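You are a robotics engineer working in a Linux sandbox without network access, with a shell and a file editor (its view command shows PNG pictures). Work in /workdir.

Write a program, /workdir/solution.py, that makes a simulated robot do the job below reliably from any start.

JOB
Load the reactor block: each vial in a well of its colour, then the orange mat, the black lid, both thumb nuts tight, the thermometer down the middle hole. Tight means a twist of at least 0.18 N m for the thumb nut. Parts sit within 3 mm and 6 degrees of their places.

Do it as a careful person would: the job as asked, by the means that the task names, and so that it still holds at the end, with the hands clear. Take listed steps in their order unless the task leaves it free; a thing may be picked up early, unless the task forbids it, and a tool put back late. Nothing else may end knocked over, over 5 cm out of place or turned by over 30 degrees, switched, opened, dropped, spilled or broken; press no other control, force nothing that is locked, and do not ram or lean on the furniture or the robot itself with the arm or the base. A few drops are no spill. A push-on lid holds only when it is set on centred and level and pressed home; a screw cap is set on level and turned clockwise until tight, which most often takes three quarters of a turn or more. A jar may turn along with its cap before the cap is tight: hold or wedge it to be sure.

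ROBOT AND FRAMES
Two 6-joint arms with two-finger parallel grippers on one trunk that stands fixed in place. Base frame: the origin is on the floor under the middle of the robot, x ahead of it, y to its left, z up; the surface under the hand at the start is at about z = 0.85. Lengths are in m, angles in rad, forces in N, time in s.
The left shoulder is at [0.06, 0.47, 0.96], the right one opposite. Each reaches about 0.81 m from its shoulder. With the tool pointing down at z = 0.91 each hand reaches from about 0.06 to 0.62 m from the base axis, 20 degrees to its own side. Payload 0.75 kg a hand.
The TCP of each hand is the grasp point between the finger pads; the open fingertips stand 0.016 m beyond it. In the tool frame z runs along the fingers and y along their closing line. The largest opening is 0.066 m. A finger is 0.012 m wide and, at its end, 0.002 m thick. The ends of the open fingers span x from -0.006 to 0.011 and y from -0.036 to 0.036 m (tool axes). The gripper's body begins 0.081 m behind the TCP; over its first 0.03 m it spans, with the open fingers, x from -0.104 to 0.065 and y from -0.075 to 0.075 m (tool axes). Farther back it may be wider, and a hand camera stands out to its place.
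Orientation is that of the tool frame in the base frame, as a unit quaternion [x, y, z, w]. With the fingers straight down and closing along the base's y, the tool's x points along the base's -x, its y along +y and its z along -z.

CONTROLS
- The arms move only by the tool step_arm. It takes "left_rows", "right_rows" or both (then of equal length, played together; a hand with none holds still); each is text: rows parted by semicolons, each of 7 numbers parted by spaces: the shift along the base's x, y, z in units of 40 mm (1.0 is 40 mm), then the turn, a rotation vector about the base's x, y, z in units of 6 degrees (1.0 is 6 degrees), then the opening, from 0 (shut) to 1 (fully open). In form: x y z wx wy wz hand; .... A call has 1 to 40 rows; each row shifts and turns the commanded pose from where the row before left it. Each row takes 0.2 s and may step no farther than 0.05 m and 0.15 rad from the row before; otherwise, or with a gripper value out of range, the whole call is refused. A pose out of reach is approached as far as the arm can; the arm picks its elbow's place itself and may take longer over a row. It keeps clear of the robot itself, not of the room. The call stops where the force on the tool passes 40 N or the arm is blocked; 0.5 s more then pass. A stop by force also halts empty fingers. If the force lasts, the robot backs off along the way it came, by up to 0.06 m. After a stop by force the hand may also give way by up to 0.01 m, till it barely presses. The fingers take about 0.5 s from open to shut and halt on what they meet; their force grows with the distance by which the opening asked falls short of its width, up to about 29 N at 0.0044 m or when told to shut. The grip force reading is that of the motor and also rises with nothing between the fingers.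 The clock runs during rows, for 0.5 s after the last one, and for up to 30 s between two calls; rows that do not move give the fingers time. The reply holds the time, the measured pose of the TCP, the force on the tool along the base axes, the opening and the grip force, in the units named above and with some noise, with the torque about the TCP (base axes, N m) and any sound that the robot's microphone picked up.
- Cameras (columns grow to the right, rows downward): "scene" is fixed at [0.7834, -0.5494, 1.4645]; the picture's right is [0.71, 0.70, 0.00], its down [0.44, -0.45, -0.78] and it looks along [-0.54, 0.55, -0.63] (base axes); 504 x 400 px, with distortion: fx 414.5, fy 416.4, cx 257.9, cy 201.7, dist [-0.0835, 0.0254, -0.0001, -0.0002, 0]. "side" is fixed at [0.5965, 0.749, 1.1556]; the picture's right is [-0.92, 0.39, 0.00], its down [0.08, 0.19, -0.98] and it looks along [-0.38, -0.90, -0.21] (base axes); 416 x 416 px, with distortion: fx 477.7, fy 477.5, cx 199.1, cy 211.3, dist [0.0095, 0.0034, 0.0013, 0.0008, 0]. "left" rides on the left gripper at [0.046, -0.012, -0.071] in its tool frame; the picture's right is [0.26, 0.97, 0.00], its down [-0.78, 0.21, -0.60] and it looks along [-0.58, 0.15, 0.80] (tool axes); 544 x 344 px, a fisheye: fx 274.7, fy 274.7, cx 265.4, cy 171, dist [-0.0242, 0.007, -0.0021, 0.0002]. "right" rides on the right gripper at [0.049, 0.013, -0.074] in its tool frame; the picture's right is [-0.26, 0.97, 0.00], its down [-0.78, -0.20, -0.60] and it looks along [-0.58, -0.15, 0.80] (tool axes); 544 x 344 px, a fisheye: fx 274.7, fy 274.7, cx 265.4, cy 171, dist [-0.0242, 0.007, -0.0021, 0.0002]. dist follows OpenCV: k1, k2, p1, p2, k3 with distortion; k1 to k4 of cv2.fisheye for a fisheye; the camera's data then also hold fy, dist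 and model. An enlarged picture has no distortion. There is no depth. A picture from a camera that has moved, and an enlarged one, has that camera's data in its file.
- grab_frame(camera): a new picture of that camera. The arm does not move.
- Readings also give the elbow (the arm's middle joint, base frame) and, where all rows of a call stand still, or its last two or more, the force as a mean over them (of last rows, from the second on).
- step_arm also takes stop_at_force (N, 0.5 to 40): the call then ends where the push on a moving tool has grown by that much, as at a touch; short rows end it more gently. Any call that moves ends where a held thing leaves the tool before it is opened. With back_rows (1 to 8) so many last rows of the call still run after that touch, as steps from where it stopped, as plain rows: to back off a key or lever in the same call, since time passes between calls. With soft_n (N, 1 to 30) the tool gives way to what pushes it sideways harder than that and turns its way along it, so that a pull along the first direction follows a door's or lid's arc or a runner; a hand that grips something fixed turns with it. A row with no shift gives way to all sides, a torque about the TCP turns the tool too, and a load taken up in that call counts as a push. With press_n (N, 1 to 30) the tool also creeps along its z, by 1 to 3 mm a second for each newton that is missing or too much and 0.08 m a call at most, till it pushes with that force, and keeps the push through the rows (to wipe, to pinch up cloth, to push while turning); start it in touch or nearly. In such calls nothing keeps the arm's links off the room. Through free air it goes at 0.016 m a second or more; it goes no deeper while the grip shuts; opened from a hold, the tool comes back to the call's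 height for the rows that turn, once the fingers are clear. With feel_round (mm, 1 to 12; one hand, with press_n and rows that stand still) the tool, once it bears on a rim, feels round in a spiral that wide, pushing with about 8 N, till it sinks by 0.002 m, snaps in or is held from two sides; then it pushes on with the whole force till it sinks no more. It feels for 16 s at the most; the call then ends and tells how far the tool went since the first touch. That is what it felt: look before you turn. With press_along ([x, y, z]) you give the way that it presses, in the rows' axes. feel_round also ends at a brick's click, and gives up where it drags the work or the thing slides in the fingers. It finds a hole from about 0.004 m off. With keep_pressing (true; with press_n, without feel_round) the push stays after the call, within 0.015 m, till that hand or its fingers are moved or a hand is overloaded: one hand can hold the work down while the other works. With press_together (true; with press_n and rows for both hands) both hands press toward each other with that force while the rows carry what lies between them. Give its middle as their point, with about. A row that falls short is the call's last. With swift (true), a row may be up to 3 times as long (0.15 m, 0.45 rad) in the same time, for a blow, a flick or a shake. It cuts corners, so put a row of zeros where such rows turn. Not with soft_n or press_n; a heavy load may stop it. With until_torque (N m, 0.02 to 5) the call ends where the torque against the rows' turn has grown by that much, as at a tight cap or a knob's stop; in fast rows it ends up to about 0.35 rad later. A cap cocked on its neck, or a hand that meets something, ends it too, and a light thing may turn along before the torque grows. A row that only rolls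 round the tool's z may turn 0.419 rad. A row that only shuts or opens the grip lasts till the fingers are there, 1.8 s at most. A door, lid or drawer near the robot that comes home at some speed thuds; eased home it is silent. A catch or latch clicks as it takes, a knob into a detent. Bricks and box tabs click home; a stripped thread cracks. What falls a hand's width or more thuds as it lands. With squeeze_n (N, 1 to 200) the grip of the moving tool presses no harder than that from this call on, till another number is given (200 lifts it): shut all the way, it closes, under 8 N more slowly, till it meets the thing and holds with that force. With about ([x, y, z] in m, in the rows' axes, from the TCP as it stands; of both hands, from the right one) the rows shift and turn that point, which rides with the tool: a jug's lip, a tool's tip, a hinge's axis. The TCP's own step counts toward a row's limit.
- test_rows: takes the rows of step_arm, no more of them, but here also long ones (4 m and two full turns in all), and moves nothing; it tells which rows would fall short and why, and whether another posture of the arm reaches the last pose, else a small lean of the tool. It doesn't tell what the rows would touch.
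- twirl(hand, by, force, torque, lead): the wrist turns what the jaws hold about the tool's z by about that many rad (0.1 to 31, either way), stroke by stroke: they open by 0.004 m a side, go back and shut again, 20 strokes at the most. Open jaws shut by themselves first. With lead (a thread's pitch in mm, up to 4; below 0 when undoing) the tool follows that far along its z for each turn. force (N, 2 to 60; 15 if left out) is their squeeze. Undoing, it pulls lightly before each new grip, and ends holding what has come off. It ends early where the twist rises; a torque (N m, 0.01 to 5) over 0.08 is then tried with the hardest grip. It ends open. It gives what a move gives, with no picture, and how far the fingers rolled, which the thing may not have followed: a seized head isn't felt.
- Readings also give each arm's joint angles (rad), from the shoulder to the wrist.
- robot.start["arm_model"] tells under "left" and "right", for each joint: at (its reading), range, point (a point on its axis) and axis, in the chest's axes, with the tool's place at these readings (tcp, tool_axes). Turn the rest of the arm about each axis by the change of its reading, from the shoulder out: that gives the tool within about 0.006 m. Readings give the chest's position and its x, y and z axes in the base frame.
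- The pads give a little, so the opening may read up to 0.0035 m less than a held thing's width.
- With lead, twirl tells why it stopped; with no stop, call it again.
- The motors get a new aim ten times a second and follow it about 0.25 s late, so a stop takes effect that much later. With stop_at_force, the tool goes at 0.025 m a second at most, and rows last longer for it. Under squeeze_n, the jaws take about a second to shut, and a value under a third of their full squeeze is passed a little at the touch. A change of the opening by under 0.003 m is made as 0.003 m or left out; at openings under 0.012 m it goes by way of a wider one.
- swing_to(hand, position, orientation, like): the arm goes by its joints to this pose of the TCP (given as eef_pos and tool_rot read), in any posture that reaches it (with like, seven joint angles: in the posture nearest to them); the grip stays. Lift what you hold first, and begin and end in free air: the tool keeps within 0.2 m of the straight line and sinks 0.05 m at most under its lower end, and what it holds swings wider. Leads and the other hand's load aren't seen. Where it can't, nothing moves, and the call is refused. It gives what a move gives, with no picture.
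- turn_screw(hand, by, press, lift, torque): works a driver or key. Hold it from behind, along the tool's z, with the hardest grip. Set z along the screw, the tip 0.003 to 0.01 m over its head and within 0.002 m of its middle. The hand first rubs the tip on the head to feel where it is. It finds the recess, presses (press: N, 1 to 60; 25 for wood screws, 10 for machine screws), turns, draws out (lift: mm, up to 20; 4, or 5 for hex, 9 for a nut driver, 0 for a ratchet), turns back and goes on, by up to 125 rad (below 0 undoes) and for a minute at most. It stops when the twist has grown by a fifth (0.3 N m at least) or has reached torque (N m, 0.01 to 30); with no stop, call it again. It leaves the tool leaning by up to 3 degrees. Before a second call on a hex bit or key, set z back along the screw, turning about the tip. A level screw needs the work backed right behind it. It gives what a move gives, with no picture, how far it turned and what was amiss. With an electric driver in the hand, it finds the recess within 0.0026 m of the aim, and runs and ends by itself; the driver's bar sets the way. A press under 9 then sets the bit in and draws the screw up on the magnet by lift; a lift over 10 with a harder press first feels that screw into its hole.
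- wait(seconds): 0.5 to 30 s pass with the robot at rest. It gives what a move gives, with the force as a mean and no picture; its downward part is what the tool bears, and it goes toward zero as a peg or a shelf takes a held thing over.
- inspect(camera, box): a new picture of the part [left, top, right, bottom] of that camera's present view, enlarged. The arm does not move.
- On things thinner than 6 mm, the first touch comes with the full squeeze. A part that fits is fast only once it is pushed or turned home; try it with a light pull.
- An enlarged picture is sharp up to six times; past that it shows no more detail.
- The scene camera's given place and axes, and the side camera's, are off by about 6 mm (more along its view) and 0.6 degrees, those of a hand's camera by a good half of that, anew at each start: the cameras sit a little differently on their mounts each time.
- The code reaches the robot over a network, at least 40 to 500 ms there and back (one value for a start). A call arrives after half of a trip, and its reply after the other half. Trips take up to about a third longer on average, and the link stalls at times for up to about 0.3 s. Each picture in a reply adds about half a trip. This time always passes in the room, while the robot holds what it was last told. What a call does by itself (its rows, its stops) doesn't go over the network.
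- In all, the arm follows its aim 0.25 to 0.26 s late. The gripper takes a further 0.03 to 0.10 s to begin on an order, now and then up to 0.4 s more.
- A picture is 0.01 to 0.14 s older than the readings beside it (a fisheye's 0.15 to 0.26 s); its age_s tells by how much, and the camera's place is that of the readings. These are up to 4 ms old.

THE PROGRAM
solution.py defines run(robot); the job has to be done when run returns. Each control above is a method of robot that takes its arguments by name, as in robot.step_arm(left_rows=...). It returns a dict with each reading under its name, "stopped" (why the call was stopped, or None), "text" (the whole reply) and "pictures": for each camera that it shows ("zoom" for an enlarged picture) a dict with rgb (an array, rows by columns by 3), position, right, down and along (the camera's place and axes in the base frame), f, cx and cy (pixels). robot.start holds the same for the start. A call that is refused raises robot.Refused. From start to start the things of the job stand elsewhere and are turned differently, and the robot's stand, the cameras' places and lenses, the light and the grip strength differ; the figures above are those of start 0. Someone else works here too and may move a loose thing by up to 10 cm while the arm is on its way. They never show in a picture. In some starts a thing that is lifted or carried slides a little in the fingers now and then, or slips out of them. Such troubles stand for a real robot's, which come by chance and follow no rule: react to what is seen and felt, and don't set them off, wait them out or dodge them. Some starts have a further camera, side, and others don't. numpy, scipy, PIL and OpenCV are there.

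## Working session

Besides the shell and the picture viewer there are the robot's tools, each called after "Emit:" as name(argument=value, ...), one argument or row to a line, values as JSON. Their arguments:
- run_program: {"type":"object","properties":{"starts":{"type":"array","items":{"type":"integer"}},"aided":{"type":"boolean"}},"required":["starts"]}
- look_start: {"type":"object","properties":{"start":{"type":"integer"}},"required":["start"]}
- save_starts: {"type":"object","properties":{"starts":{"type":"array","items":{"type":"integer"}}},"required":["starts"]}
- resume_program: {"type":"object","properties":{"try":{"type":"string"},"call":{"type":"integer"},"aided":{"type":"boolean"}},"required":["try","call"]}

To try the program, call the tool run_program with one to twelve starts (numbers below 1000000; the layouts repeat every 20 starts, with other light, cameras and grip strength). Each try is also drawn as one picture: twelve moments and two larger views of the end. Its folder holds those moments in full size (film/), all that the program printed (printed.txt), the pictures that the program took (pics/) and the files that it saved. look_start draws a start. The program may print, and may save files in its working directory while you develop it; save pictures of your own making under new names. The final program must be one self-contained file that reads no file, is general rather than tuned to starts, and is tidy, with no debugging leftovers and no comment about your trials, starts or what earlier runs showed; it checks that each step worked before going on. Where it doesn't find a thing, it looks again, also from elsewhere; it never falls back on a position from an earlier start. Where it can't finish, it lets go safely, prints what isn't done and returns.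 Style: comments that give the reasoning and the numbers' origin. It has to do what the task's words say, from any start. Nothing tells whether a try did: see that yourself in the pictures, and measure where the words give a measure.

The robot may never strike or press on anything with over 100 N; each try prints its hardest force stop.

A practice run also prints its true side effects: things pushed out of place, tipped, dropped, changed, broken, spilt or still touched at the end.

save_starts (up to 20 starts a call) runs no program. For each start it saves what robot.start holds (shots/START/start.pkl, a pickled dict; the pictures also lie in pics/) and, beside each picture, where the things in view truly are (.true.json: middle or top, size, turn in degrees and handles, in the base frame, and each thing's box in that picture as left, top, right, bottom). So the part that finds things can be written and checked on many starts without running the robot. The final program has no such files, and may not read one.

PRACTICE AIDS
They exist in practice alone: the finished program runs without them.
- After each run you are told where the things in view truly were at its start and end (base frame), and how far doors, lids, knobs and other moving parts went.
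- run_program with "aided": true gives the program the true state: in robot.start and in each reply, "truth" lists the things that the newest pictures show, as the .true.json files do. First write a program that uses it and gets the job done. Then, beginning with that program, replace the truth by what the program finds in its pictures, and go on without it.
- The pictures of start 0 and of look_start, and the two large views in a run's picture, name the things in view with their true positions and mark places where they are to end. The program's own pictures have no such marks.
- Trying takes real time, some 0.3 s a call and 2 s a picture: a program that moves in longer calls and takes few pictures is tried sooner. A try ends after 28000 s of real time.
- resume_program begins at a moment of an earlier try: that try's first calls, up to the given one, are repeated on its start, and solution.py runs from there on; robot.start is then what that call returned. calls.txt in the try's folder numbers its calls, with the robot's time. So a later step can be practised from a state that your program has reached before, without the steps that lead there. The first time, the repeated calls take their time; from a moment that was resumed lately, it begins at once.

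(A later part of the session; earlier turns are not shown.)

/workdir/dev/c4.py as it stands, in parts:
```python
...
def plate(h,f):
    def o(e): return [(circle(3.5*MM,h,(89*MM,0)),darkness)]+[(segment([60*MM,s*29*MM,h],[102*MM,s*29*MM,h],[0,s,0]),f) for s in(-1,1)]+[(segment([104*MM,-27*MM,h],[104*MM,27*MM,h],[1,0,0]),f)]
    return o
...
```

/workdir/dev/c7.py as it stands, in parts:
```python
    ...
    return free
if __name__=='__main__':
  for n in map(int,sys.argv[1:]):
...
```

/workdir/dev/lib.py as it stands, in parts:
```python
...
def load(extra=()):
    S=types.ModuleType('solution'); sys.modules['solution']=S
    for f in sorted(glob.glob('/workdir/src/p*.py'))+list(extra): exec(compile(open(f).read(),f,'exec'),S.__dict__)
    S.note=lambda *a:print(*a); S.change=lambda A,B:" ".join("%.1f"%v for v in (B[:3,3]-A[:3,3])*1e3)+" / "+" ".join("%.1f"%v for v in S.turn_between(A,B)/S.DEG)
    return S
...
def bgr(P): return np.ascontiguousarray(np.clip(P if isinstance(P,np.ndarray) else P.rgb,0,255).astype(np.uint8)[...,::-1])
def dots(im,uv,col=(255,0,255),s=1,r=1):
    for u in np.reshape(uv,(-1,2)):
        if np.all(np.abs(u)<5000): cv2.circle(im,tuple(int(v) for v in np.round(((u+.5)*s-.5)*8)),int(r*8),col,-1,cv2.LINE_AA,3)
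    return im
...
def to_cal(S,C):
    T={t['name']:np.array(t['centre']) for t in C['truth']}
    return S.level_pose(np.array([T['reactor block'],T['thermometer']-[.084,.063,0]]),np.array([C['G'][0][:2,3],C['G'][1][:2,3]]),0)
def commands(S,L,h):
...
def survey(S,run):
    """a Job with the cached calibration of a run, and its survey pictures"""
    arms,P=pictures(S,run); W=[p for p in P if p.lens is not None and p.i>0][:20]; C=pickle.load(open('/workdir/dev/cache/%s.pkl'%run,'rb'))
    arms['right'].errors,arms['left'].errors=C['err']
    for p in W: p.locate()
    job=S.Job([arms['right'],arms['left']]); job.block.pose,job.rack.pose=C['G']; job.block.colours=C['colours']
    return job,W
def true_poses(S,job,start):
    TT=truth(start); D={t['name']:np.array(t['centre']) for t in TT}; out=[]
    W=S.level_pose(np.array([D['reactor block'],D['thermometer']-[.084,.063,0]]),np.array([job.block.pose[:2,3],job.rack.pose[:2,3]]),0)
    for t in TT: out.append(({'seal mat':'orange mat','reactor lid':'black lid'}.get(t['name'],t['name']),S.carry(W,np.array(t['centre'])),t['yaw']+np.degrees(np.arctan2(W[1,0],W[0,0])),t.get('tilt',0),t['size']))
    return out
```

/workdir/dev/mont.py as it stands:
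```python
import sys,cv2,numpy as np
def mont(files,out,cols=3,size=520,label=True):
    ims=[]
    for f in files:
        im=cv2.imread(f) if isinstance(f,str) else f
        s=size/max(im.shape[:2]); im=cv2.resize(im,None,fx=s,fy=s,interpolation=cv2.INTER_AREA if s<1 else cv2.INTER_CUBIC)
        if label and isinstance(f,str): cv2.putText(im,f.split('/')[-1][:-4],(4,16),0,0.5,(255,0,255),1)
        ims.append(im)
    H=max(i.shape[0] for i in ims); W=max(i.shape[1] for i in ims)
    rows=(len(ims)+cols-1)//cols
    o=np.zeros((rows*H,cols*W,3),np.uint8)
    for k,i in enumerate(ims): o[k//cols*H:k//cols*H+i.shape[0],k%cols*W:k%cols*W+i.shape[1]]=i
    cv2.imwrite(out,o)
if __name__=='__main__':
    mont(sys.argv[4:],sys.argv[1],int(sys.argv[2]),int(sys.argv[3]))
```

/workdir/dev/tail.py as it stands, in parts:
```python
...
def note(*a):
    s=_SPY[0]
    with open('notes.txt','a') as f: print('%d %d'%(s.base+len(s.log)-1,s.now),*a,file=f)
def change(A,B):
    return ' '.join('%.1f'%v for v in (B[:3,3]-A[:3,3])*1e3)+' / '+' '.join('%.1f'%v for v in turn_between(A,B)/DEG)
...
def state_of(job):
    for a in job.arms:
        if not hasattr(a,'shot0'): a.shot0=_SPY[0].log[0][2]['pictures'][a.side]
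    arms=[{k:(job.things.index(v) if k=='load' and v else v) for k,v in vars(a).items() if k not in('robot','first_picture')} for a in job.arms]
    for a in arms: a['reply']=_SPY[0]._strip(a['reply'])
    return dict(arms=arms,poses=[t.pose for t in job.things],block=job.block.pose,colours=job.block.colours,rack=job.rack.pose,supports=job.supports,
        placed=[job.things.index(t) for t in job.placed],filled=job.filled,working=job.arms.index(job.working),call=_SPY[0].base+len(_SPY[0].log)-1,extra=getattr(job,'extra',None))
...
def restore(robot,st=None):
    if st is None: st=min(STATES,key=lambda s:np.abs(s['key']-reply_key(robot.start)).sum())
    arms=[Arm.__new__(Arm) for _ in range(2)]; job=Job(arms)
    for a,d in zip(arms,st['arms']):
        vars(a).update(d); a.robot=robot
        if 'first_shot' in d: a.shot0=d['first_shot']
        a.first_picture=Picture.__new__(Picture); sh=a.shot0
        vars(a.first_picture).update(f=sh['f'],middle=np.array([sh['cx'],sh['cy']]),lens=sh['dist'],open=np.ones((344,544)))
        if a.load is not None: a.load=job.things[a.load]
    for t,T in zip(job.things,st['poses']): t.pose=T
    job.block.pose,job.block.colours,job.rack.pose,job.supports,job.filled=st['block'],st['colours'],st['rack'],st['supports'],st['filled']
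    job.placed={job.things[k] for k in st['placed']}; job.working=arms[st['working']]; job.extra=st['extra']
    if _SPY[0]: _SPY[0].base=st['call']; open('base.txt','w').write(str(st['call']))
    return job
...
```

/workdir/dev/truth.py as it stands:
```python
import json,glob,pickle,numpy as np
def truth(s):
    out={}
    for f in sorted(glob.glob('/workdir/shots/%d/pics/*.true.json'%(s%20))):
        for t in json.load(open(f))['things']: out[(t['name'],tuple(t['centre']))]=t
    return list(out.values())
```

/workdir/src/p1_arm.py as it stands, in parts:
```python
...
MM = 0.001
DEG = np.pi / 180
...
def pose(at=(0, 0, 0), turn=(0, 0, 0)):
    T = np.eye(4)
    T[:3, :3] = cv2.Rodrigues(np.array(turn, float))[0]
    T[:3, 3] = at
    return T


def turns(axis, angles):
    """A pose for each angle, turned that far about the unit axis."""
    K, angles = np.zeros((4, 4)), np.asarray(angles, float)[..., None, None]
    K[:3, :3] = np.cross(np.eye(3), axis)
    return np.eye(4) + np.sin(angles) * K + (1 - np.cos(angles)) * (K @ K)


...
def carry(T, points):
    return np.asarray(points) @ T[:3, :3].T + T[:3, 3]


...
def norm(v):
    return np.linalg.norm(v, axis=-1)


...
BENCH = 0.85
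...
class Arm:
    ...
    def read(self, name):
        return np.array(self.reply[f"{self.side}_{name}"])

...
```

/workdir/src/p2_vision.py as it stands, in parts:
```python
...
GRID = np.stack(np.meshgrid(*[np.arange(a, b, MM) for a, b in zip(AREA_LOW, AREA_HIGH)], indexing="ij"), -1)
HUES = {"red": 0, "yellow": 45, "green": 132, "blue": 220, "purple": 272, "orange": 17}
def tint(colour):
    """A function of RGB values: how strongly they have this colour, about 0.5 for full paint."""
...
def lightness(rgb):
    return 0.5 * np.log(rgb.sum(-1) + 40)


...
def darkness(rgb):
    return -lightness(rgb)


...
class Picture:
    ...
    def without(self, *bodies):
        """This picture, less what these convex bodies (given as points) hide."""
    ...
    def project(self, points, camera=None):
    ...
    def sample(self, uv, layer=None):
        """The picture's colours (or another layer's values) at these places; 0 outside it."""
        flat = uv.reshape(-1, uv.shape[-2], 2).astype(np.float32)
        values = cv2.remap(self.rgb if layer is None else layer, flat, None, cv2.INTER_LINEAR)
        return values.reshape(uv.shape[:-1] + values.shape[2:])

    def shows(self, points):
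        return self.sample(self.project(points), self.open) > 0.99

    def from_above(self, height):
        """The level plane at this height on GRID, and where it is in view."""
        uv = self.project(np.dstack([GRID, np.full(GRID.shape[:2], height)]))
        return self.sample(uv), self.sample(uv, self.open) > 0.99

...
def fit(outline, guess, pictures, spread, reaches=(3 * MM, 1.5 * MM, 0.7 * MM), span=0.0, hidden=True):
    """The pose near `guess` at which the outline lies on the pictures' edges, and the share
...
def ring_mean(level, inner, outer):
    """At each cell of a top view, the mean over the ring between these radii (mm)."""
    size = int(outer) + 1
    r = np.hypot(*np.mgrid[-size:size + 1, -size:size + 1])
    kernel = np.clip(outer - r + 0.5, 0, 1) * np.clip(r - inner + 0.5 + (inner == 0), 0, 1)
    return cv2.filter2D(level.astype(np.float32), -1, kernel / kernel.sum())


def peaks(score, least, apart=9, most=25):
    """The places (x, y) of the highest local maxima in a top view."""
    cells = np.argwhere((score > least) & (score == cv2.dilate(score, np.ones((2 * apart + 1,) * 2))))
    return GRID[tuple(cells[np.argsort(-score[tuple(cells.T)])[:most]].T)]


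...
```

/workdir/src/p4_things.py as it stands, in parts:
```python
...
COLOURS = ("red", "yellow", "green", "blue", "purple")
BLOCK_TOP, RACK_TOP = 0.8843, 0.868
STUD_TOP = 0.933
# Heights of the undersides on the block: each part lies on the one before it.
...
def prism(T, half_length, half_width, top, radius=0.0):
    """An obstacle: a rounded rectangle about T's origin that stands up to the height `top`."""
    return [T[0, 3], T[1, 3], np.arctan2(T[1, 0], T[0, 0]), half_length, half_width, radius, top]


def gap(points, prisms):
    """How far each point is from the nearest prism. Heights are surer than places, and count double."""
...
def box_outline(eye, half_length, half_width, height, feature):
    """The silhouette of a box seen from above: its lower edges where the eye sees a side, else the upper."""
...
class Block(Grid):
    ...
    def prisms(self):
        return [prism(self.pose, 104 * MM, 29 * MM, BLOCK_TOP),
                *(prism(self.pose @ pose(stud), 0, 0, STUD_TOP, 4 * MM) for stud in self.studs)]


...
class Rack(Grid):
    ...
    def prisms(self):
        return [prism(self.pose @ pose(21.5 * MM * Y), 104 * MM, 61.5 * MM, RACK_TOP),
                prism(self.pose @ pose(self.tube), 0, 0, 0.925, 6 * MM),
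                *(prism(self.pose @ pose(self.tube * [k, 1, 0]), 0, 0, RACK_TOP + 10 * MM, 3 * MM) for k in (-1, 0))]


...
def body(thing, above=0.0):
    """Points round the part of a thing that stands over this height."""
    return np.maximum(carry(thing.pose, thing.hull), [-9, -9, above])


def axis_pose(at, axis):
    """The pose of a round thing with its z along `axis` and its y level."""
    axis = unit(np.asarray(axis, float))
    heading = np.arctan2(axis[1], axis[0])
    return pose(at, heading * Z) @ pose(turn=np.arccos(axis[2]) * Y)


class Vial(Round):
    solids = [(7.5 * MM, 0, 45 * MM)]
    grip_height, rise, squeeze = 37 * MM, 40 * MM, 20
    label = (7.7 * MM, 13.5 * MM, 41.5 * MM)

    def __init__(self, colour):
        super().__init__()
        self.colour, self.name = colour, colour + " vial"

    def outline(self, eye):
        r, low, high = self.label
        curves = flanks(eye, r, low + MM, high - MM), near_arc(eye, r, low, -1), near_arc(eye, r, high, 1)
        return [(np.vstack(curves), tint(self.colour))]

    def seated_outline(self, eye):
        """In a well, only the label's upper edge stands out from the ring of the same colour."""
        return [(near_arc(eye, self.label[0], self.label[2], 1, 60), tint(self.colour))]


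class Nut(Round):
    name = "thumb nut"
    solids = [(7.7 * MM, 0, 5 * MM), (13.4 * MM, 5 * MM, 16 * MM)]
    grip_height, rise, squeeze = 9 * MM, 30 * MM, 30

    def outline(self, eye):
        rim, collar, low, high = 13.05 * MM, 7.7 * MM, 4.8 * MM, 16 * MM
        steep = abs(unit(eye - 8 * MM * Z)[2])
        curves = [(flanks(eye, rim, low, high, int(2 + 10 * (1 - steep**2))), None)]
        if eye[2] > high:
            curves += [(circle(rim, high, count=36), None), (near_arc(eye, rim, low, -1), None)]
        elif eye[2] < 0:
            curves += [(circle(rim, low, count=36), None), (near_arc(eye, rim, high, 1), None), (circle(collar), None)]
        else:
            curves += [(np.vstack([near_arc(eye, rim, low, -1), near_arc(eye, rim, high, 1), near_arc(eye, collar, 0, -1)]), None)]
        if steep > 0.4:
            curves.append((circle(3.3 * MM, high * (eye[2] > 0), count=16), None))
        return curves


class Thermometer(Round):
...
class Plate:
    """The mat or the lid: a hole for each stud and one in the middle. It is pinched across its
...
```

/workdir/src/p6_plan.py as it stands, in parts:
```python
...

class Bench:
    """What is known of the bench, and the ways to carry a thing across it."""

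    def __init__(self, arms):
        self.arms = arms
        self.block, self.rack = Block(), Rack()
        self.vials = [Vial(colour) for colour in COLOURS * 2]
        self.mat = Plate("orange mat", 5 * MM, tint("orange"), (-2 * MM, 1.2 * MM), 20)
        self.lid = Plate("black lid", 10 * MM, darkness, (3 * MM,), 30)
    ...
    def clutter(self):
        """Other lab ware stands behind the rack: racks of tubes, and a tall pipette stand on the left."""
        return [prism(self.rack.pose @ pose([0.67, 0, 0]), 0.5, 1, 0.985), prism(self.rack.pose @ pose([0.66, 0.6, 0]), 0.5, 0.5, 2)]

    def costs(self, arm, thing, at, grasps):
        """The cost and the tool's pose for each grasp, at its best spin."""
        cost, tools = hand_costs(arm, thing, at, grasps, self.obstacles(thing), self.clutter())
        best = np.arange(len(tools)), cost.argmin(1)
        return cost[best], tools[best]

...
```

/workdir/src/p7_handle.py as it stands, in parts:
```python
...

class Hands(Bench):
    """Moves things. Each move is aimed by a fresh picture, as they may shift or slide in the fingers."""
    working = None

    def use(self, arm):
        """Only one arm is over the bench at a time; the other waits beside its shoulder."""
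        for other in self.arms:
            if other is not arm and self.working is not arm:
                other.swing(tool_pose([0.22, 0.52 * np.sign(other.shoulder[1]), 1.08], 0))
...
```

View /workdir/v/a.png

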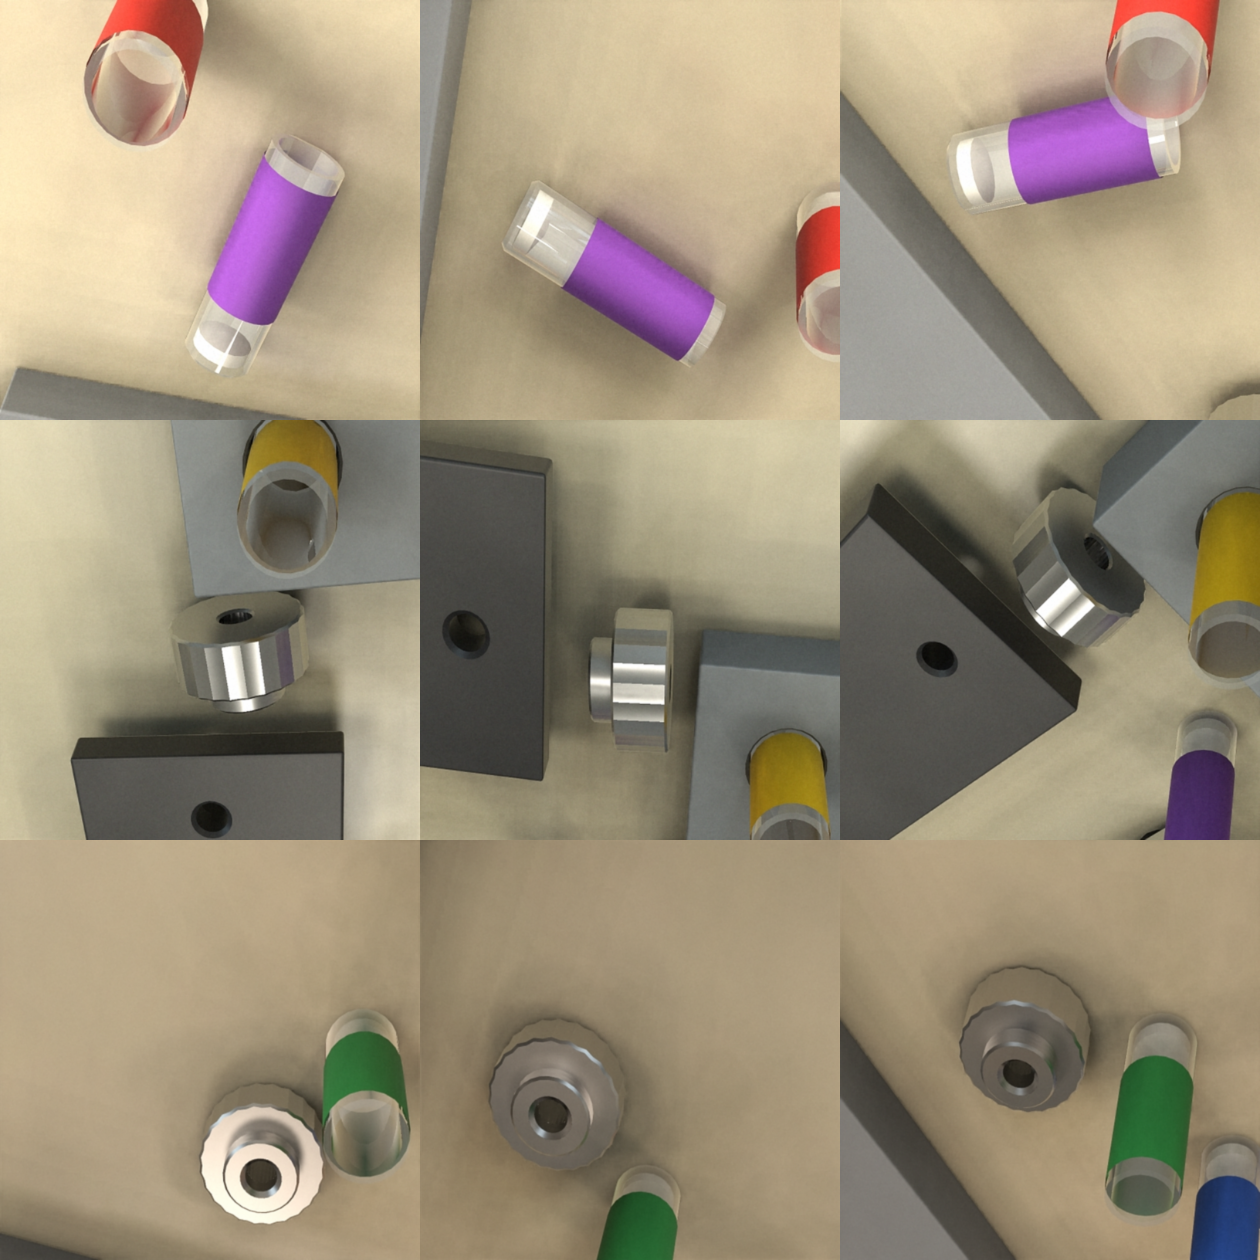

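```bash
cd /workdir; cat > src/p5_find.py <<'EOF'


# ---------------------------------------------------------------- finding the things
# A thing shows at the same place in all pictures only on the plane at its own height. So top
# views, averaged over the pictures, suggest places; fitting the outline there decides.

def paint(rgb):
    """Which of the HUES each RGB value has, by its index; -1 where it is pale or dark."""
    hue, saturation, value = np.moveaxis(cv2.cvtColor(rgb, cv2.COLOR_RGB2HSV), -1, 0)
    nearest = np.argmax(np.cos(DEG * (np.arange(361)[:, None] - list(HUES.values()))), 1)
    return np.where((saturation > 0.45) & (value > 40), nearest[hue.astype(int)], -1)


def roughness(picture):
    """How sharply the lightness changes at each pixel, from 0 to 1."""
    level = lightness(picture.rgb)
    return np.tanh(np.hypot(*np.gradient(level)) / 0.04)


def top_view(pictures, levels, *heights):
    """The mean of `levels`, a function of a picture's top views at these heights, over the pictures."""
    total, count = 0, 0.5  # what only one picture shows counts less
    for picture in pictures:
        views, seen = zip(*(picture.from_above(height) for height in heights))
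        seen = np.all(seen, 0)
        total, count = total + levels(*views) * seen, count + seen
    return np.float32(total / count)


def best_place(score, height, headings):
    """The level pose with the highest score, to 3 mm. `score` is given a function that reads a
    top view at a point of the thing, for all places of the thing's origin at once."""
    def reader(heading):
        return lambda view, point: np.roll(view[::3, ::3], np.rint(carry(turns(Z, heading), point)[:2] / (-3 * MM)).astype(int), (0, 1))

    scores = np.array([score(reader(heading)) for heading in headings])
    k, i, j = np.unravel_index(scores.argmax(), scores.shape)
    return pose([*GRID[3 * i, 3 * j], height], headings[k] * Z)


def nearest_views(pictures, T, count=8):
    showing = [picture for picture in pictures if picture.shows(T[None, :3, 3])[0]]
    return sorted(showing, key=lambda picture: norm(picture.eye - T[:3, 3]))[:count]


def best_fits(thing, guesses, pictures, count):
    """Up to `count` poses, apart from one another, at which a round thing's outline fits the pictures."""
    fits, chosen = [], []
    for guess in guesses:
        spread = np.where(abs(guess[2, :3]) > 0.5, MM, 6 * MM)  # the height is known; lying, the heading is not
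        spread = np.r_[spread, 15 * DEG if abs(guess[2, 2]) < 0.5 else 0.3 * DEG, 0.3 * DEG, 0.01 * DEG]
        if views := nearest_views(pictures, guess):
            fits.append(fit(thing.outline, guess, views, spread, (5 * MM, 3 * MM, 1.5 * MM, MM)))
    for T, support in sorted(fits, key=lambda found: -found[1]):
        if all(norm(carry(T, thing.middle) - carry(other, thing.middle)) > 0.9 * thing.width for other, _ in chosen):
            chosen.append((T, support))
    note("fits", thing.name, [(round(s, 2), round(T[2, 2])) for T, s in chosen[:count + 2]])  # DEV
    return [T for T, support in chosen[:count] if support > 0.3]


def lying_poses(thing, spot, floor, headings):
    """Poses of a round thing on its side, with its middle over the spot."""
    return [axis_pose([*spot, floor + thing.width / 2], [np.cos(h), np.sin(h), 0]) @ pose(-thing.middle) for h in headings]


class Bench:
    """What is known of the bench and the things on it."""

    def __init__(self, arms):
        self.arms = arms
        self.block, self.rack = Block(), Rack()
        self.vials = [Vial(colour) for colour in COLOURS * 2]
        self.mat = Plate("orange mat", 5 * MM, tint("orange"), (-2 * MM, 1.2 * MM), 20)
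        self.lid = Plate("black lid", 10 * MM, darkness, (3 * MM,), 30)
        self.nuts, self.thermometer = [Nut(), Nut()], Thermometer()
        self.things = [*self.vials, self.mat, self.lid, *self.nuts, self.thermometer]
        self.bars = []  # that the mat and the lid lay on
        self.placed = set()

    def loose(self, things):
        return [thing for thing in things if thing not in self.placed]

    def obstacles(self, *but):
        things = [p for thing in self.things if thing not in but and thing.pose is not None for p in thing.prisms()]
        return [prism(np.eye(4), 9, 9, BENCH), *self.block.prisms(), *self.rack.prisms(), *self.bars, *things]

    def clutter(self):
        """Other lab ware stands behind the rack: racks of tubes, and a tall pipette stand on the left."""
        return [prism(self.rack.pose @ pose([0.67, 0, 0]), 0.5, 1, 0.985), prism(self.rack.pose @ pose([0.66, 0.6, 0]), 0.5, 0.5, 2)]

    def floor(self, spot, width):
        """The height on which a thing of this width stands at a spot."""
        if width < 2 * Rack.radius + MM and norm(carry(self.rack.pose, self.rack.marks)[:, :2] - spot).min() < 6 * MM:
            return HOLE_FLOOR
        flats = [self.rack.prisms()[0], *(plate.prisms()[0] for plate in self.loose([self.mat, self.lid]) if plate.pose is not None)]
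        return max([BENCH] + [flat[-1] for flat in flats if gap(np.r_[spot, 0], [flat]) < 0])

    def spots(self, score, least, floor, thing, most):
        """The best places in a top view where the thing can rest at about this height: (spot, height)."""
        found = [(spot, self.floor(spot, thing.width)) for spot in peaks(score, least, most=60)
                 if gap(np.r_[spot, 0], [self.block.prisms()[0], *self.clutter()]) > 0]
        return [(spot, height) for spot, height in found if abs(height - floor) < 6 * MM][:most]

    def find_plate(self, plate, pictures, height):
        """The plate's pose, if it lies at about this height."""
        view = cv2.blur(top_view(pictures, plate.feature, height + plate.thickness), (3, 3))
        edge = box_outline(Z, 104 * MM, 29 * MM, 0, None)[0][::3]
        guess = best_place(lambda at: sum((at(view, p[:3] - 6 * MM * p[6:]) - at(view, p[:3] + 6 * MM * p[6:])).clip(0, 0.2) for p in edge),
                           height, np.arange(0, 180, 4) * DEG)
        T, support = fit(plate.outline, guess, nearest_views(pictures, guess), [5 * MM] * 3 + [2 * DEG] * 3, **plate.search)
        note("plate", plate.name, round(support, 2), change(guess, T))  # DEV
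        return T if support > 0.5 else None

    def find_vials(self, pictures):
        colours = np.arange(len(COLOURS))[:, None, None]
        floors = (BENCH + 2 * MM, RACK_TOP)
        standing = [top_view(pictures, lambda low, high: (paint(low) == colours) & (paint(high) == colours),
                             floor + 19 * MM, floor + 36 * MM) for floor in floors]
        lying = None
        for k, colour in enumerate(COLOURS):
            vials, guesses = [vial for vial in self.loose(self.vials) if vial.colour == colour], []
            if not vials:
                continue
            for floor, view in zip(floors, standing):
                score = ring_mean(view[k], 0, 7) - ring_mean(view[k], 14, 20)
                guesses += [pose([*spot, height]) for spot, height in self.spots(score, 0.1, floor, vials[0], 4)]
            found = best_fits(vials[0], guesses, pictures, len(vials))
            if len(found) < len(vials):
                lying = lying or [top_view(pictures, lambda view: paint(view) == colours, floor + 9 * MM) for floor in floors]
                for floor, view in zip(floors, lying):
                    score = ring_mean(view[k], 0, 13) - ring_mean(view[k], 20, 26)
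                    for spot, height in self.spots(score, 0.2, floor, vials[0], 3):
                        guesses += lying_poses(vials[0], spot, height, np.arange(0, 180, 30) * DEG)
                found = [self.base_down(T, pictures) for T in best_fits(vials[0], guesses, pictures, len(vials))]
            for vial, T in itertools.zip_longest(vials, found):
                vial.pose = T

    @staticmethod
    def base_down(T, pictures):
        """A label looks the same both ways. At the base, 13 mm of glinting glass stand beyond it."""
        if T[2, 2] > 0.5:
            return T
        glass = MM * np.mgrid[0:1, -4:5:2, 1:9].reshape(3, -1).T
        other = T @ pose(2 * Vial.middle, np.pi * X)
        glints = [sum(p.sample(p.project(carry(way, glass)), roughness(p)).sum() for p in nearest_views(pictures, T)) for way in (T, other)]
        note("glints", np.round(glints))  # DEV
        return T if glints[0] > glints[1] else other

    def find_nuts(self, pictures):
        """A nut mirrors its surroundings, so it is told by its dark hole or, on its side, by its glints."""
        nuts = self.loose(self.nuts)
        if not nuts:
            return
        known = [body(thing) for thing in (*self.vials, self.thermometer) if thing.pose is not None]
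        pictures = [picture.without(*known) for picture in pictures]

        def hole(rgb):
            return np.tanh((ring_mean(darkness(rgb), 0, 2.5) - ring_mean(darkness(rgb), 4.5, 7)) / 0.15)

        guesses = []
        for floor in BENCH, RACK_TOP - MM:
            for spot, height in self.spots(top_view(pictures, hole, floor + 16 * MM), 0.15, floor, nuts[0], 4):
                guesses += [pose([*spot, height]), pose([*spot, height + 16 * MM], np.pi * X)]
        found = best_fits(nuts[0], guesses, pictures, len(nuts))
        for nut, T in itertools.zip_longest(nuts, found):
            nut.pose = T
EOF
python3 - <<'EOF'
import re
s=open('/workdir/src/p6_plan.py').read()
a=s.index('class Bench:'); b=s.index('    def costs(self')
s=s[:a]+'class Planner(Bench):\n    """The ways to carry a thing across the bench."""\n\n'+s[b:]
open('/workdir/src/p6_plan.py','w').write(s)
s=open('/workdir/src/p7_handle.py').read().replace('class Hands(Bench)','class Hands(Planner)'); open('/workdir/src/p7_handle.py','w').write(s)
s=open('/workdir/src/p4_things.py').read()
s=s.replace('BLOCK_TOP, RACK_TOP = 0.8843, 0.868\n','BLOCK_TOP, RACK_TOP, HOLE_FLOOR, BAR_TOP = 0.8843, 0.868, 0.854, 0.86\n')
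s=s.replace('''    label = (7.7 * MM, 13.5 * MM, 41.5 * MM)
''','''    label = (7.7 * MM, 13.5 * MM, 41.5 * MM)
    middle = 27.5 * MM * Z  # of the label
''').replace('''    grip_height, rise, squeeze = 9 * MM, 30 * MM, 30
''','''    grip_height, rise, squeeze = 9 * MM, 30 * MM, 30
    middle = 10 * MM * Z  # of the head
''')
open('/workdir/src/p4_things.py','w').write(s)
s=open('/workdir/dev/tail.py').read().replace('supports=job.supports','supports=job.bars').replace('job.supports,job.filled','job.bars,job.filled'); open('/workdir/dev/tail.py','w').write(s)
EOF
cat > dev/h4.py <<'EOF'
from lib import *
S=load(); LOG=[]; S.note=lambda *a:LOG.append(' '.join(map(str,a)))
def compare(job,start):
    out=[]; T=true_poses(S,job,start); worst=0
    for nm,c,yaw,tilt,size in T:
        mine=[t for t in job.things if t.name==nm and t.pose is not None]
        if nm in('reactor block',) or (nm=='thermometer' and not mine): continue
        d=[S.carry(t.pose,[0,0,size[2]/2])-c for t in mine]
        if not d: out.append('MISSING '+nm); continue
        k=np.argmin(S.norm(np.array(d))); t=mine[k]; tl=np.degrees(np.arccos(np.clip(t.pose[2,2],-1,1)))
        if S.norm(d[k])>.007 or abs(tl-tilt)>10: out.append('BAD %s %s tilt %d/%d'%(nm,(d[k]*1e3).round(),tl,tilt))
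        else: worst=max(worst,S.norm(d[k]))
    return out,round(worst*1e3,1)
if __name__=='__main__':
  for run in sys.argv[1:]:
    job,W=survey(S,run); LOG.clear(); t=[time.time()]
    for p in(job.mat,job.lid): p.pose=job.find_plate(p,W,S.BAR_TOP)
    job.thermometer.pose=job.rack.pose@S.pose(job.rack.tube+2*S.MM*S.Z)
    t.append(time.time()); job.find_vials(W); t.append(time.time()); job.find_nuts(W); t.append(time.time())
    print(run,*compare(job,int(run.split('start')[1])),np.diff(t).round(1)); print('    '+' | '.join(l.replace('fits ','').replace(' vial','') for l in LOG).replace('np.float64',''))
EOF
python3 dev/h4.py 010_start33 010_start39 010_start25 2>&1 | tail -20
```

```text
010_start33 ['MISSING purple vial', 'MISSING purple vial', 'BAD thumb nut [12. 12. -3.] tilt 0/90'] 4.2 [1.8 5.1 3.5]
    plate orange mat 0.94 4.8 2.8 -0.5 / 0.0 0.6 0.2 | plate black lid 0.95 -1.8 -3.5 -1.0 / 0.3 0.4 -0.7 | red [((0.8), 1), ((0.69), 1)] | yellow [((0.91), 1), ((0.89), 1), ((0.39), 1), ((0.28), 1)] | green [((0.36), 1), ((0.31), 1)] | blue [((0.6), 1), ((0.6), 1)] | purple [] | purple [] | thumb nut [((0.9), 1), ((0.58), 1), ((0.47), 1), ((0.44), 1)]
010_start39 ['BAD purple vial [ 4. 10. -3.] tilt 89/91', 'BAD purple vial [ 24. 207. -18.] tilt 89/0', 'BAD green vial [226. -54.   6.] tilt 0/0'] 3.4 [1.8 5.2 3.5]
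    plate orange mat 0.98 3.4 0.4 -0.6 / 0.1 -0.6 1.2 | plate black lid 0.9 0.3 -2.2 -0.8 / 0.6 0.6 0.9 | red [((0.8), 1), ((0.77), 1)] | yellow [((0.75), 1), ((0.71), 1), ((0.24), 1), ((0.22), 1)] | green [((0.71), 1), ((0.23), 1)] | green [((0.71), 1), ((0.6), 0), ((0.23), 1), ((0.16), 0)] | glints [125. 130.] | blue [((0.76), 1), ((0.65), 1), ((0.41), 1), ((0.41), 1)] | purple [((0.25), 1)] | purple [((0.44), 0), ((0.25), 1)] | glints [179. 206.] | thumb nut [((0.9), 1), ((0.89), 1), ((0.49), -1), ((0.41), -1)]
010_start25 ['BAD yellow vial [238. -17.   2.] tilt 0/0', 'BAD green vial [-82. -48.  -1.] tilt 0/0', 'BAD blue vial [-38.  68.   1.] tilt 0/0', 'MISSING purple vial', 'MISSING purple vial'] 3.4 [1.8 4.5 3.5]
    plate orange mat 0.94 3.8 -0.0 -0.4 / 0.1 -0.1 0.1 | plate black lid 0.95 -1.6 -1.9 -0.9 / 0.4 -0.1 -1.9 | red [((0.83), 1), ((0.73), 1)] | yellow [((0.85), 1), ((0.43), 1), ((0.38), 1), ((0.34), 1)] | green [((0.37), 1), ((0.32), 1), ((0.27), 1)] | blue [((0.53), 1), ((0.42), 1), ((0.36), 1), ((0.29), 1)] | purple [] | purple [] | thumb nut [((0.81), 1), ((0.79), -1), ((0.48), 1), ((0.44), -1)]
```

```bash
cd /workdir; cat > dev/h5.py <<'EOF'
from lib import *
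S=load()
job,W=survey(S,sys.argv[1]); rows=[]
for nm,c,yaw,tilt,size in true_poses(S,job,int(sys.argv[1].split('start')[1])):
    if 'vial' in nm:
        row=[]; vals=[]
        for p in sorted(W,key=lambda p:S.norm(p.eye-c)):
            if p.shows(c[None])[0]:
                uv=p.project(c[None])[0]; h=p.f*.034/S.norm(p.eye-c); s=60/h
                im=cv2.warpAffine(bgr(p),np.array([[s,0,60-s*uv[0]],[0,s,60-s*uv[1]]]),(120,120),flags=cv2.INTER_CUBIC)
                q=p.project(c+np.array([[0,0,-.0015],[0,0,.0155]])); dots(im,(q-uv)*s+60,(255,255,255),1,1.5); row.append(im)
                vals.append(tuple(cv2.cvtColor(p.sample(q[None,:1]),cv2.COLOR_RGB2HSV)[0,0][:2].round(2).tolist()))
        print(nm,[(round(h),round(s,2)) for h,s in vals[:8]])
        rows.append(np.hstack((row+[np.zeros((120,120,3),np.uint8)]*14)[:14]))
cv2.imwrite('v/a.png',np.vstack(rows))
EOF
python3 dev/h5.py 010_start25
```

```text
red vial [(4, 0.76), (7, 0.67), (4, 0.79), (4, 0.77), (4, 0.76), (4, 0.78), (4, 0.77), (5, 0.76)]
yellow vial [(41, 0.88), (40, 0.16), (42, 0.88), (42, 0.88), (41, 0.88), (41, 0.72)]
green vial [(118, 0.45), (126, 0.59), (127, 0.59), (129, 0.61), (126, 0.58), (124, 0.57), (121, 0.53), (119, 0.53)]
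blue vial [(223, 0.63), (225, 0.34), (30, 0.12), (221, 0.68), (222, 0.67), (222, 0.63), (221, 0.6), (222, 0.61)]
purple vial [(310, 0.35), (299, 0.43), (290, 0.49), (290, 0.47), (290, 0.45), (288, 0.49)]
blue vial [(221, 0.68), (223, 0.58), (221, 0.65), (221, 0.65), (221, 0.61), (221, 0.64), (221, 0.61), (222, 0.61)]
purple vial [(290, 0.49), (294, 0.47), (324, 0.21), (291, 0.46), (34, 0.28), (295, 0.45), (296, 0.44)]
red vial [(3, 0.75), (3, 0.76), (3, 0.76), (3, 0.75), (2, 0.75), (3, 0.76), (4, 0.76), (3, 0.74)]
yellow vial [(44, 0.89), (44, 0.87), (46, 0.88), (45, 0.88), (45, 0.88), (44, 0.88), (44, 0.87), (44, 0.88)]
green vial [(130, 0.62), (128, 0.6), (125, 0.49), (129, 0.61), (123, 0.57), (129, 0.6), (123, 0.58), (123, 0.56)]
```

View /workdir/v/a.png

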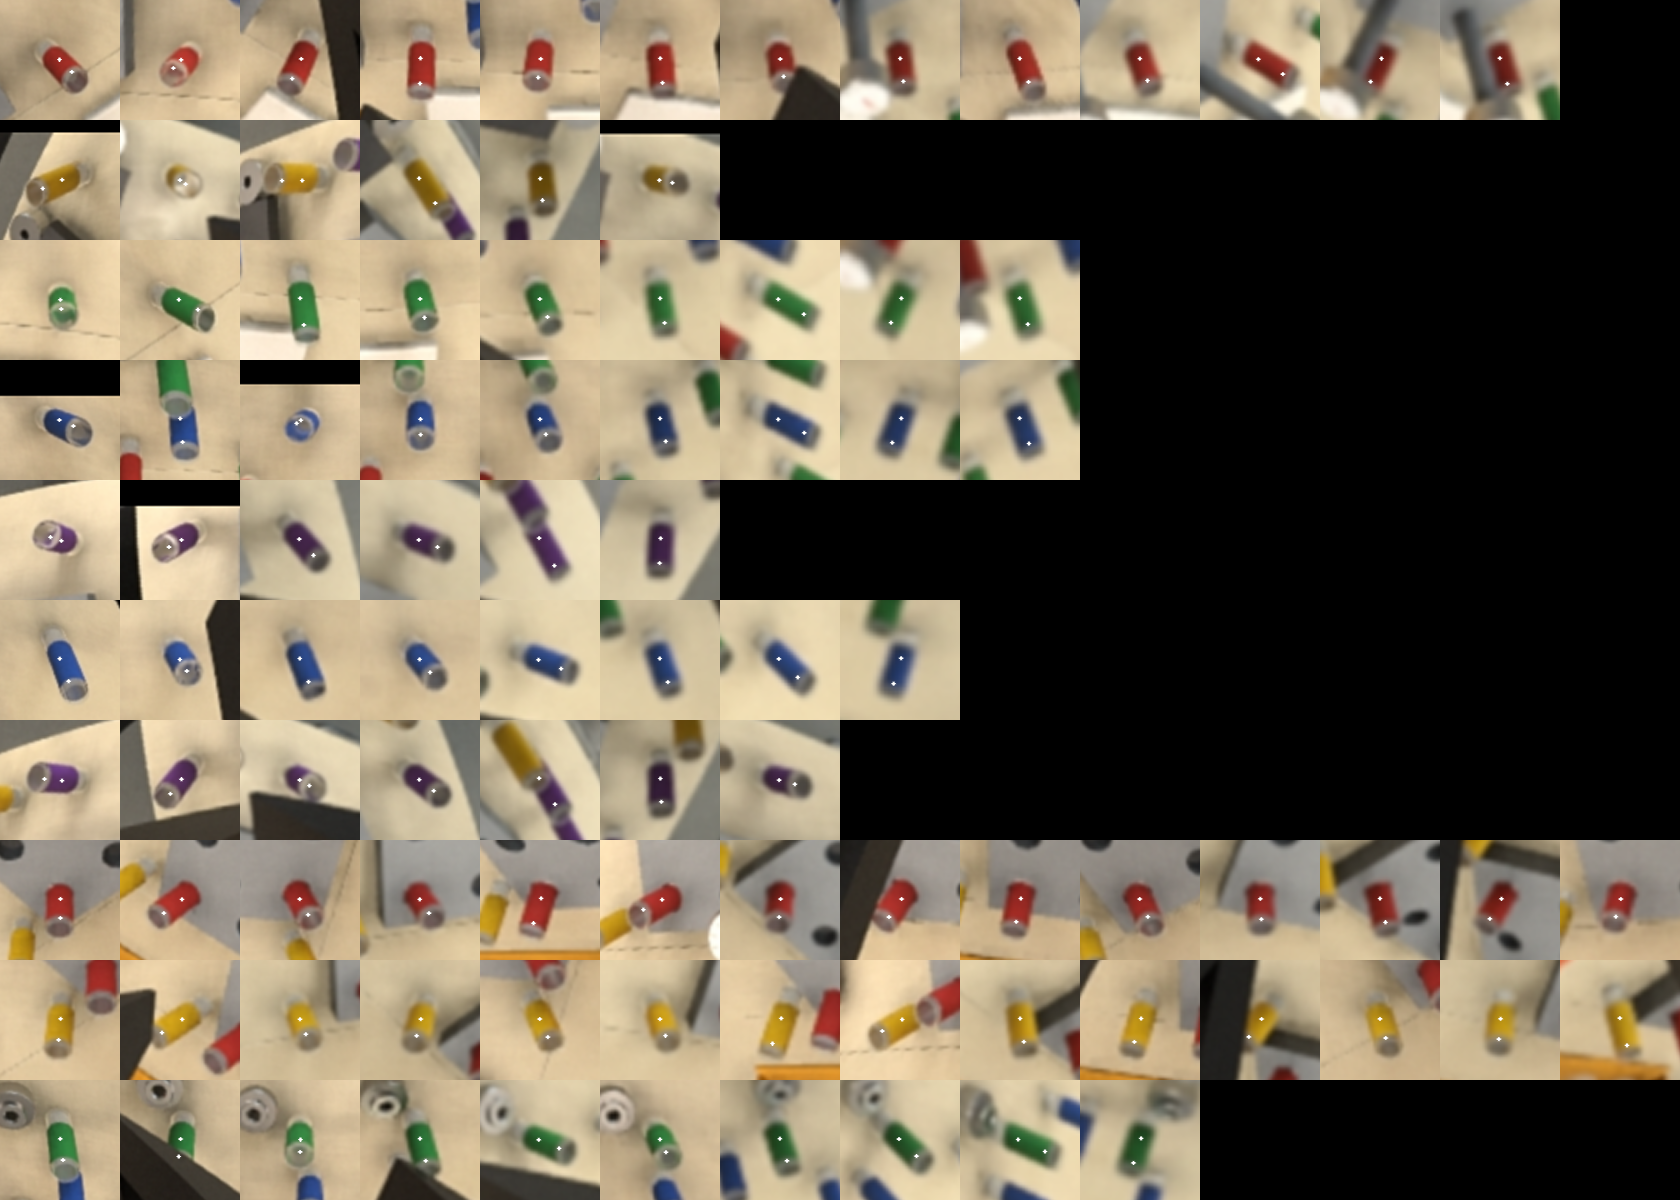

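```bash
cd /workdir; cat > dev/h6.py <<'EOF'
from lib import *
S=load()
for f in sorted(glob.glob('dev/cache/*.pkl')):
  run=os.path.basename(f)[:-4]; job,W=survey(S,run); T=true_poses(S,job,int(run.split('start')[1]))
  for a in job.arms:
    P=[p for p in W if p.arm is a]
    med=np.median(np.vstack([p.rgb[p.open>0][::50] for p in P]),0)
    ch=np.vstack([p.rgb[p.open>0][::50] for p in P]); ch=ch[ch.sum(1)>np.median(ch.sum(1))]; ch=np.median(ch/ch[:,1:2],0)
    pts=S.carry(job.rack.pose,np.mgrid[-80:81:20,45:46,0:1].reshape(3,-1).T*.001)
    rk=np.vstack([p.sample(p.project(pts))[p.shows(pts)] for p in P]); rk=np.median(rk/rk[:,1:2],0)
    out=[]
    for col in S.COLOURS+('orange',):
        pts=np.array([c+[0,0,-.005 if col!='orange' else .0025] for nm,c,*_ in T if nm.startswith(col)]+[[0,0,0]]); pts[-1]=pts[0]
        if col=='orange': pts=pts+[0,.03,0]
        v=np.vstack([p.sample(p.project(pts))[p.shows(pts)] for p in P])
        if not len(v): out.append('   --   '); continue
        v=np.median(v/v.sum(1,keepdims=True),0)
        hs=[cv2.cvtColor(np.float32(w)[None,None],cv2.COLOR_RGB2HSV)[0,0] for w in (v,v/ch*[1.03,1,.87])]
        out.append('%3d/%2d>%3d/%2d'%(hs[0][0],hs[0][1]*100,hs[1][0],hs[1][1]*100))
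    print(run[-2:],a.side[0],med.round(),ch[::2],'rack',(rk/ch)[::2],*out)
EOF
python3 dev/h6.py
```

```text
20 r [162. 154. 139.] [1.   0.87] rack [0.92 1.18]   3/72>  3/72  45/84> 44/85 128/58>127/57 220/63>221/62 274/44>276/44  16/68> 16/69
20 l [162. 154. 137.] [1.02 0.85] rack [0.92 1.18]   3/73>  2/73  46/82> 46/82 130/60>131/59 213/13>219/13 270/55>270/55  16/69> 16/69
24 r [213. 200. 180.] [1.03 0.87] rack [0.93 1.16]   4/73>  4/73  44/84> 44/84 129/57>129/57 220/60>220/60 281/45>282/45  17/69> 17/69
24 l [204. 189. 173.] [1.04 0.87] rack [0.94 1.16]   3/74>  3/74  46/81> 47/81 132/62>132/62 222/48>222/49 277/52>277/52  17/68> 17/67
25 r [190. 162. 143.] [1.09 0.82] rack [0.92 1.19]   5/75>  4/72  43/87> 46/86 121/54>126/56 221/56>221/61 293/46>281/49  16/73> 16/70
25 l [189. 165. 143.] [1.11 0.81] rack [0.93 1.18]   3/76>  2/72  44/88> 48/86 127/58>133/61 221/64>221/69 297/44>280/48  15/74> 16/70
26 r [240. 215. 179.] [1.05 0.82] rack [0.96 1.18]   4/76>  3/75  42/86> 42/85 116/52>120/50 221/58>223/61 285/50>278/53  19/68> 18/65
26 l [204. 192. 169.] [1.02 0.85] rack [0.93 1.17]   4/73>  3/73  43/84> 43/83 130/58>131/58 220/65>221/65 271/55>270/56  18/67> 17/66
33 r [195. 175. 151.] [1.05 0.83] rack [0.93 1.17]   5/75>  4/73  44/85> 45/84 120/51>124/52 221/60>222/63 286/45>280/47  17/70> 17/68
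33 l [188. 175. 155.] [1.05 0.83] rack [0.93 1.17]   4/72>  3/70  45/82> 46/81 125/53>129/54 220/57>221/59 279/45>274/48  17/70> 17/68
34 r [177. 164. 159.] [1.03 0.9 ] rack [0.93 1.17]   2/71>  2/72  44/83> 44/84 131/57>129/57 223/66>222/65 274/51>276/49  15/67> 16/68
34 l [171. 176. 179.] [0.95 0.95] rack [0.93 1.17]   1/66>  3/71  49/79> 44/82 140/64>133/61 221/74>220/70 261/58>270/54  16/63> 16/69
37 r [192. 178. 162.] [1.03 0.89] rack [0.93 1.16]   3/70>  4/71  43/83> 44/83 125/51>124/51 223/65>222/64 275/52>276/51  17/67> 17/67
37 l [201. 192. 183.] [1.01 0.91] rack [0.94 1.16]   2/67>  3/69  44/80> 43/81 130/56>127/55 222/66>221/63 273/36>281/33  17/63> 17/65
38 r [184. 164. 146.] [1.08 0.85] rack [0.93 1.18]   4/74>  3/72  41/84> 44/83 122/54>126/56 223/60>222/63 284/49>277/51  16/73> 16/71
38 l [160. 152. 137.] [1.05 0.85] rack [0.93 1.18]   3/71>  3/70  45/84> 46/84 124/52>127/53 221/70>222/71 283/45>279/47  16/72> 16/71
39 r [206. 178. 151.] [1.1  0.82] rack [0.94 1.17]   5/77>  4/73  40/85> 43/83 127/62>132/64 219/66>220/70  16/12>304/ 2  16/75> 17/71
39 l [219. 198. 172.] [1.07 0.83] rack [0.94 1.17]   5/76>  4/74  44/83> 46/81 130/64>134/65 218/69>219/71 284/50>276/52  17/73> 17/71
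57 r [210. 188. 165.] [1.06 0.84] rack [0.94 1.18]   5/72>  4/70  42/86> 44/85 118/50>122/50 222/61>223/63 284/49>278/51  18/71> 17/69
57 l [229. 202. 173.] [1.05 0.82] rack [0.98 1.16]   5/73>  4/70  40/79> 41/77 120/51>125/52 221/56>222/59 292/37>282/41  19/69> 18/66
40 r [185. 168. 147.] [1.05 0.84] rack [0.93 1.18]   4/75>  4/74  43/87> 43/86 124/54>126/55 222/62>222/64 285/43>280/44  16/70> 16/68
40 l [168. 156. 138.] [1.04 0.85] rack [0.93 1.18]   3/74>  2/73  45/82> 45/82 130/61>132/62 223/13>223/16 272/55>270/56  17/70> 17/69
46 r [167. 157. 148.] [1.01 0.91] rack [0.92 1.18]   2/71>  3/73  44/80> 43/81 131/55>128/55 222/66>221/64 272/53>276/51  15/65> 15/67
46 l [159. 146. 138.] [1.05 0.89] rack [0.92 1.18]   2/71>  3/71  42/81> 44/81 132/56>131/57 223/65>222/65 272/54>271/54  14/67> 15/67
58 r [177. 169. 145.] [1.03 0.85] rack [0.93 1.17]   4/75>  4/74  45/87> 45/87 122/55>123/55 220/67>220/68 282/47>280/48  17/74> 16/73
58 l [177. 169. 152.] [1.02 0.84] rack [0.93 1.18]   4/76>  3/75  51/78> 50/77 119/47>120/46 218/73>219/74 282/44>280/45  17/74> 16/73
63 r [177. 158. 140.] [1.06 0.85] rack [0.94 1.17]   4/74>  4/73  42/84> 44/83 123/50>126/52 222/61>222/63 306/25>293/24  16/71> 17/69
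63 l [189. 176. 159.] [1.03 0.85] rack [0.94 1.17]   4/72>  4/72  46/84> 46/84 130/58>131/58 221/69>221/70 276/51>275/52  17/69> 17/68
```

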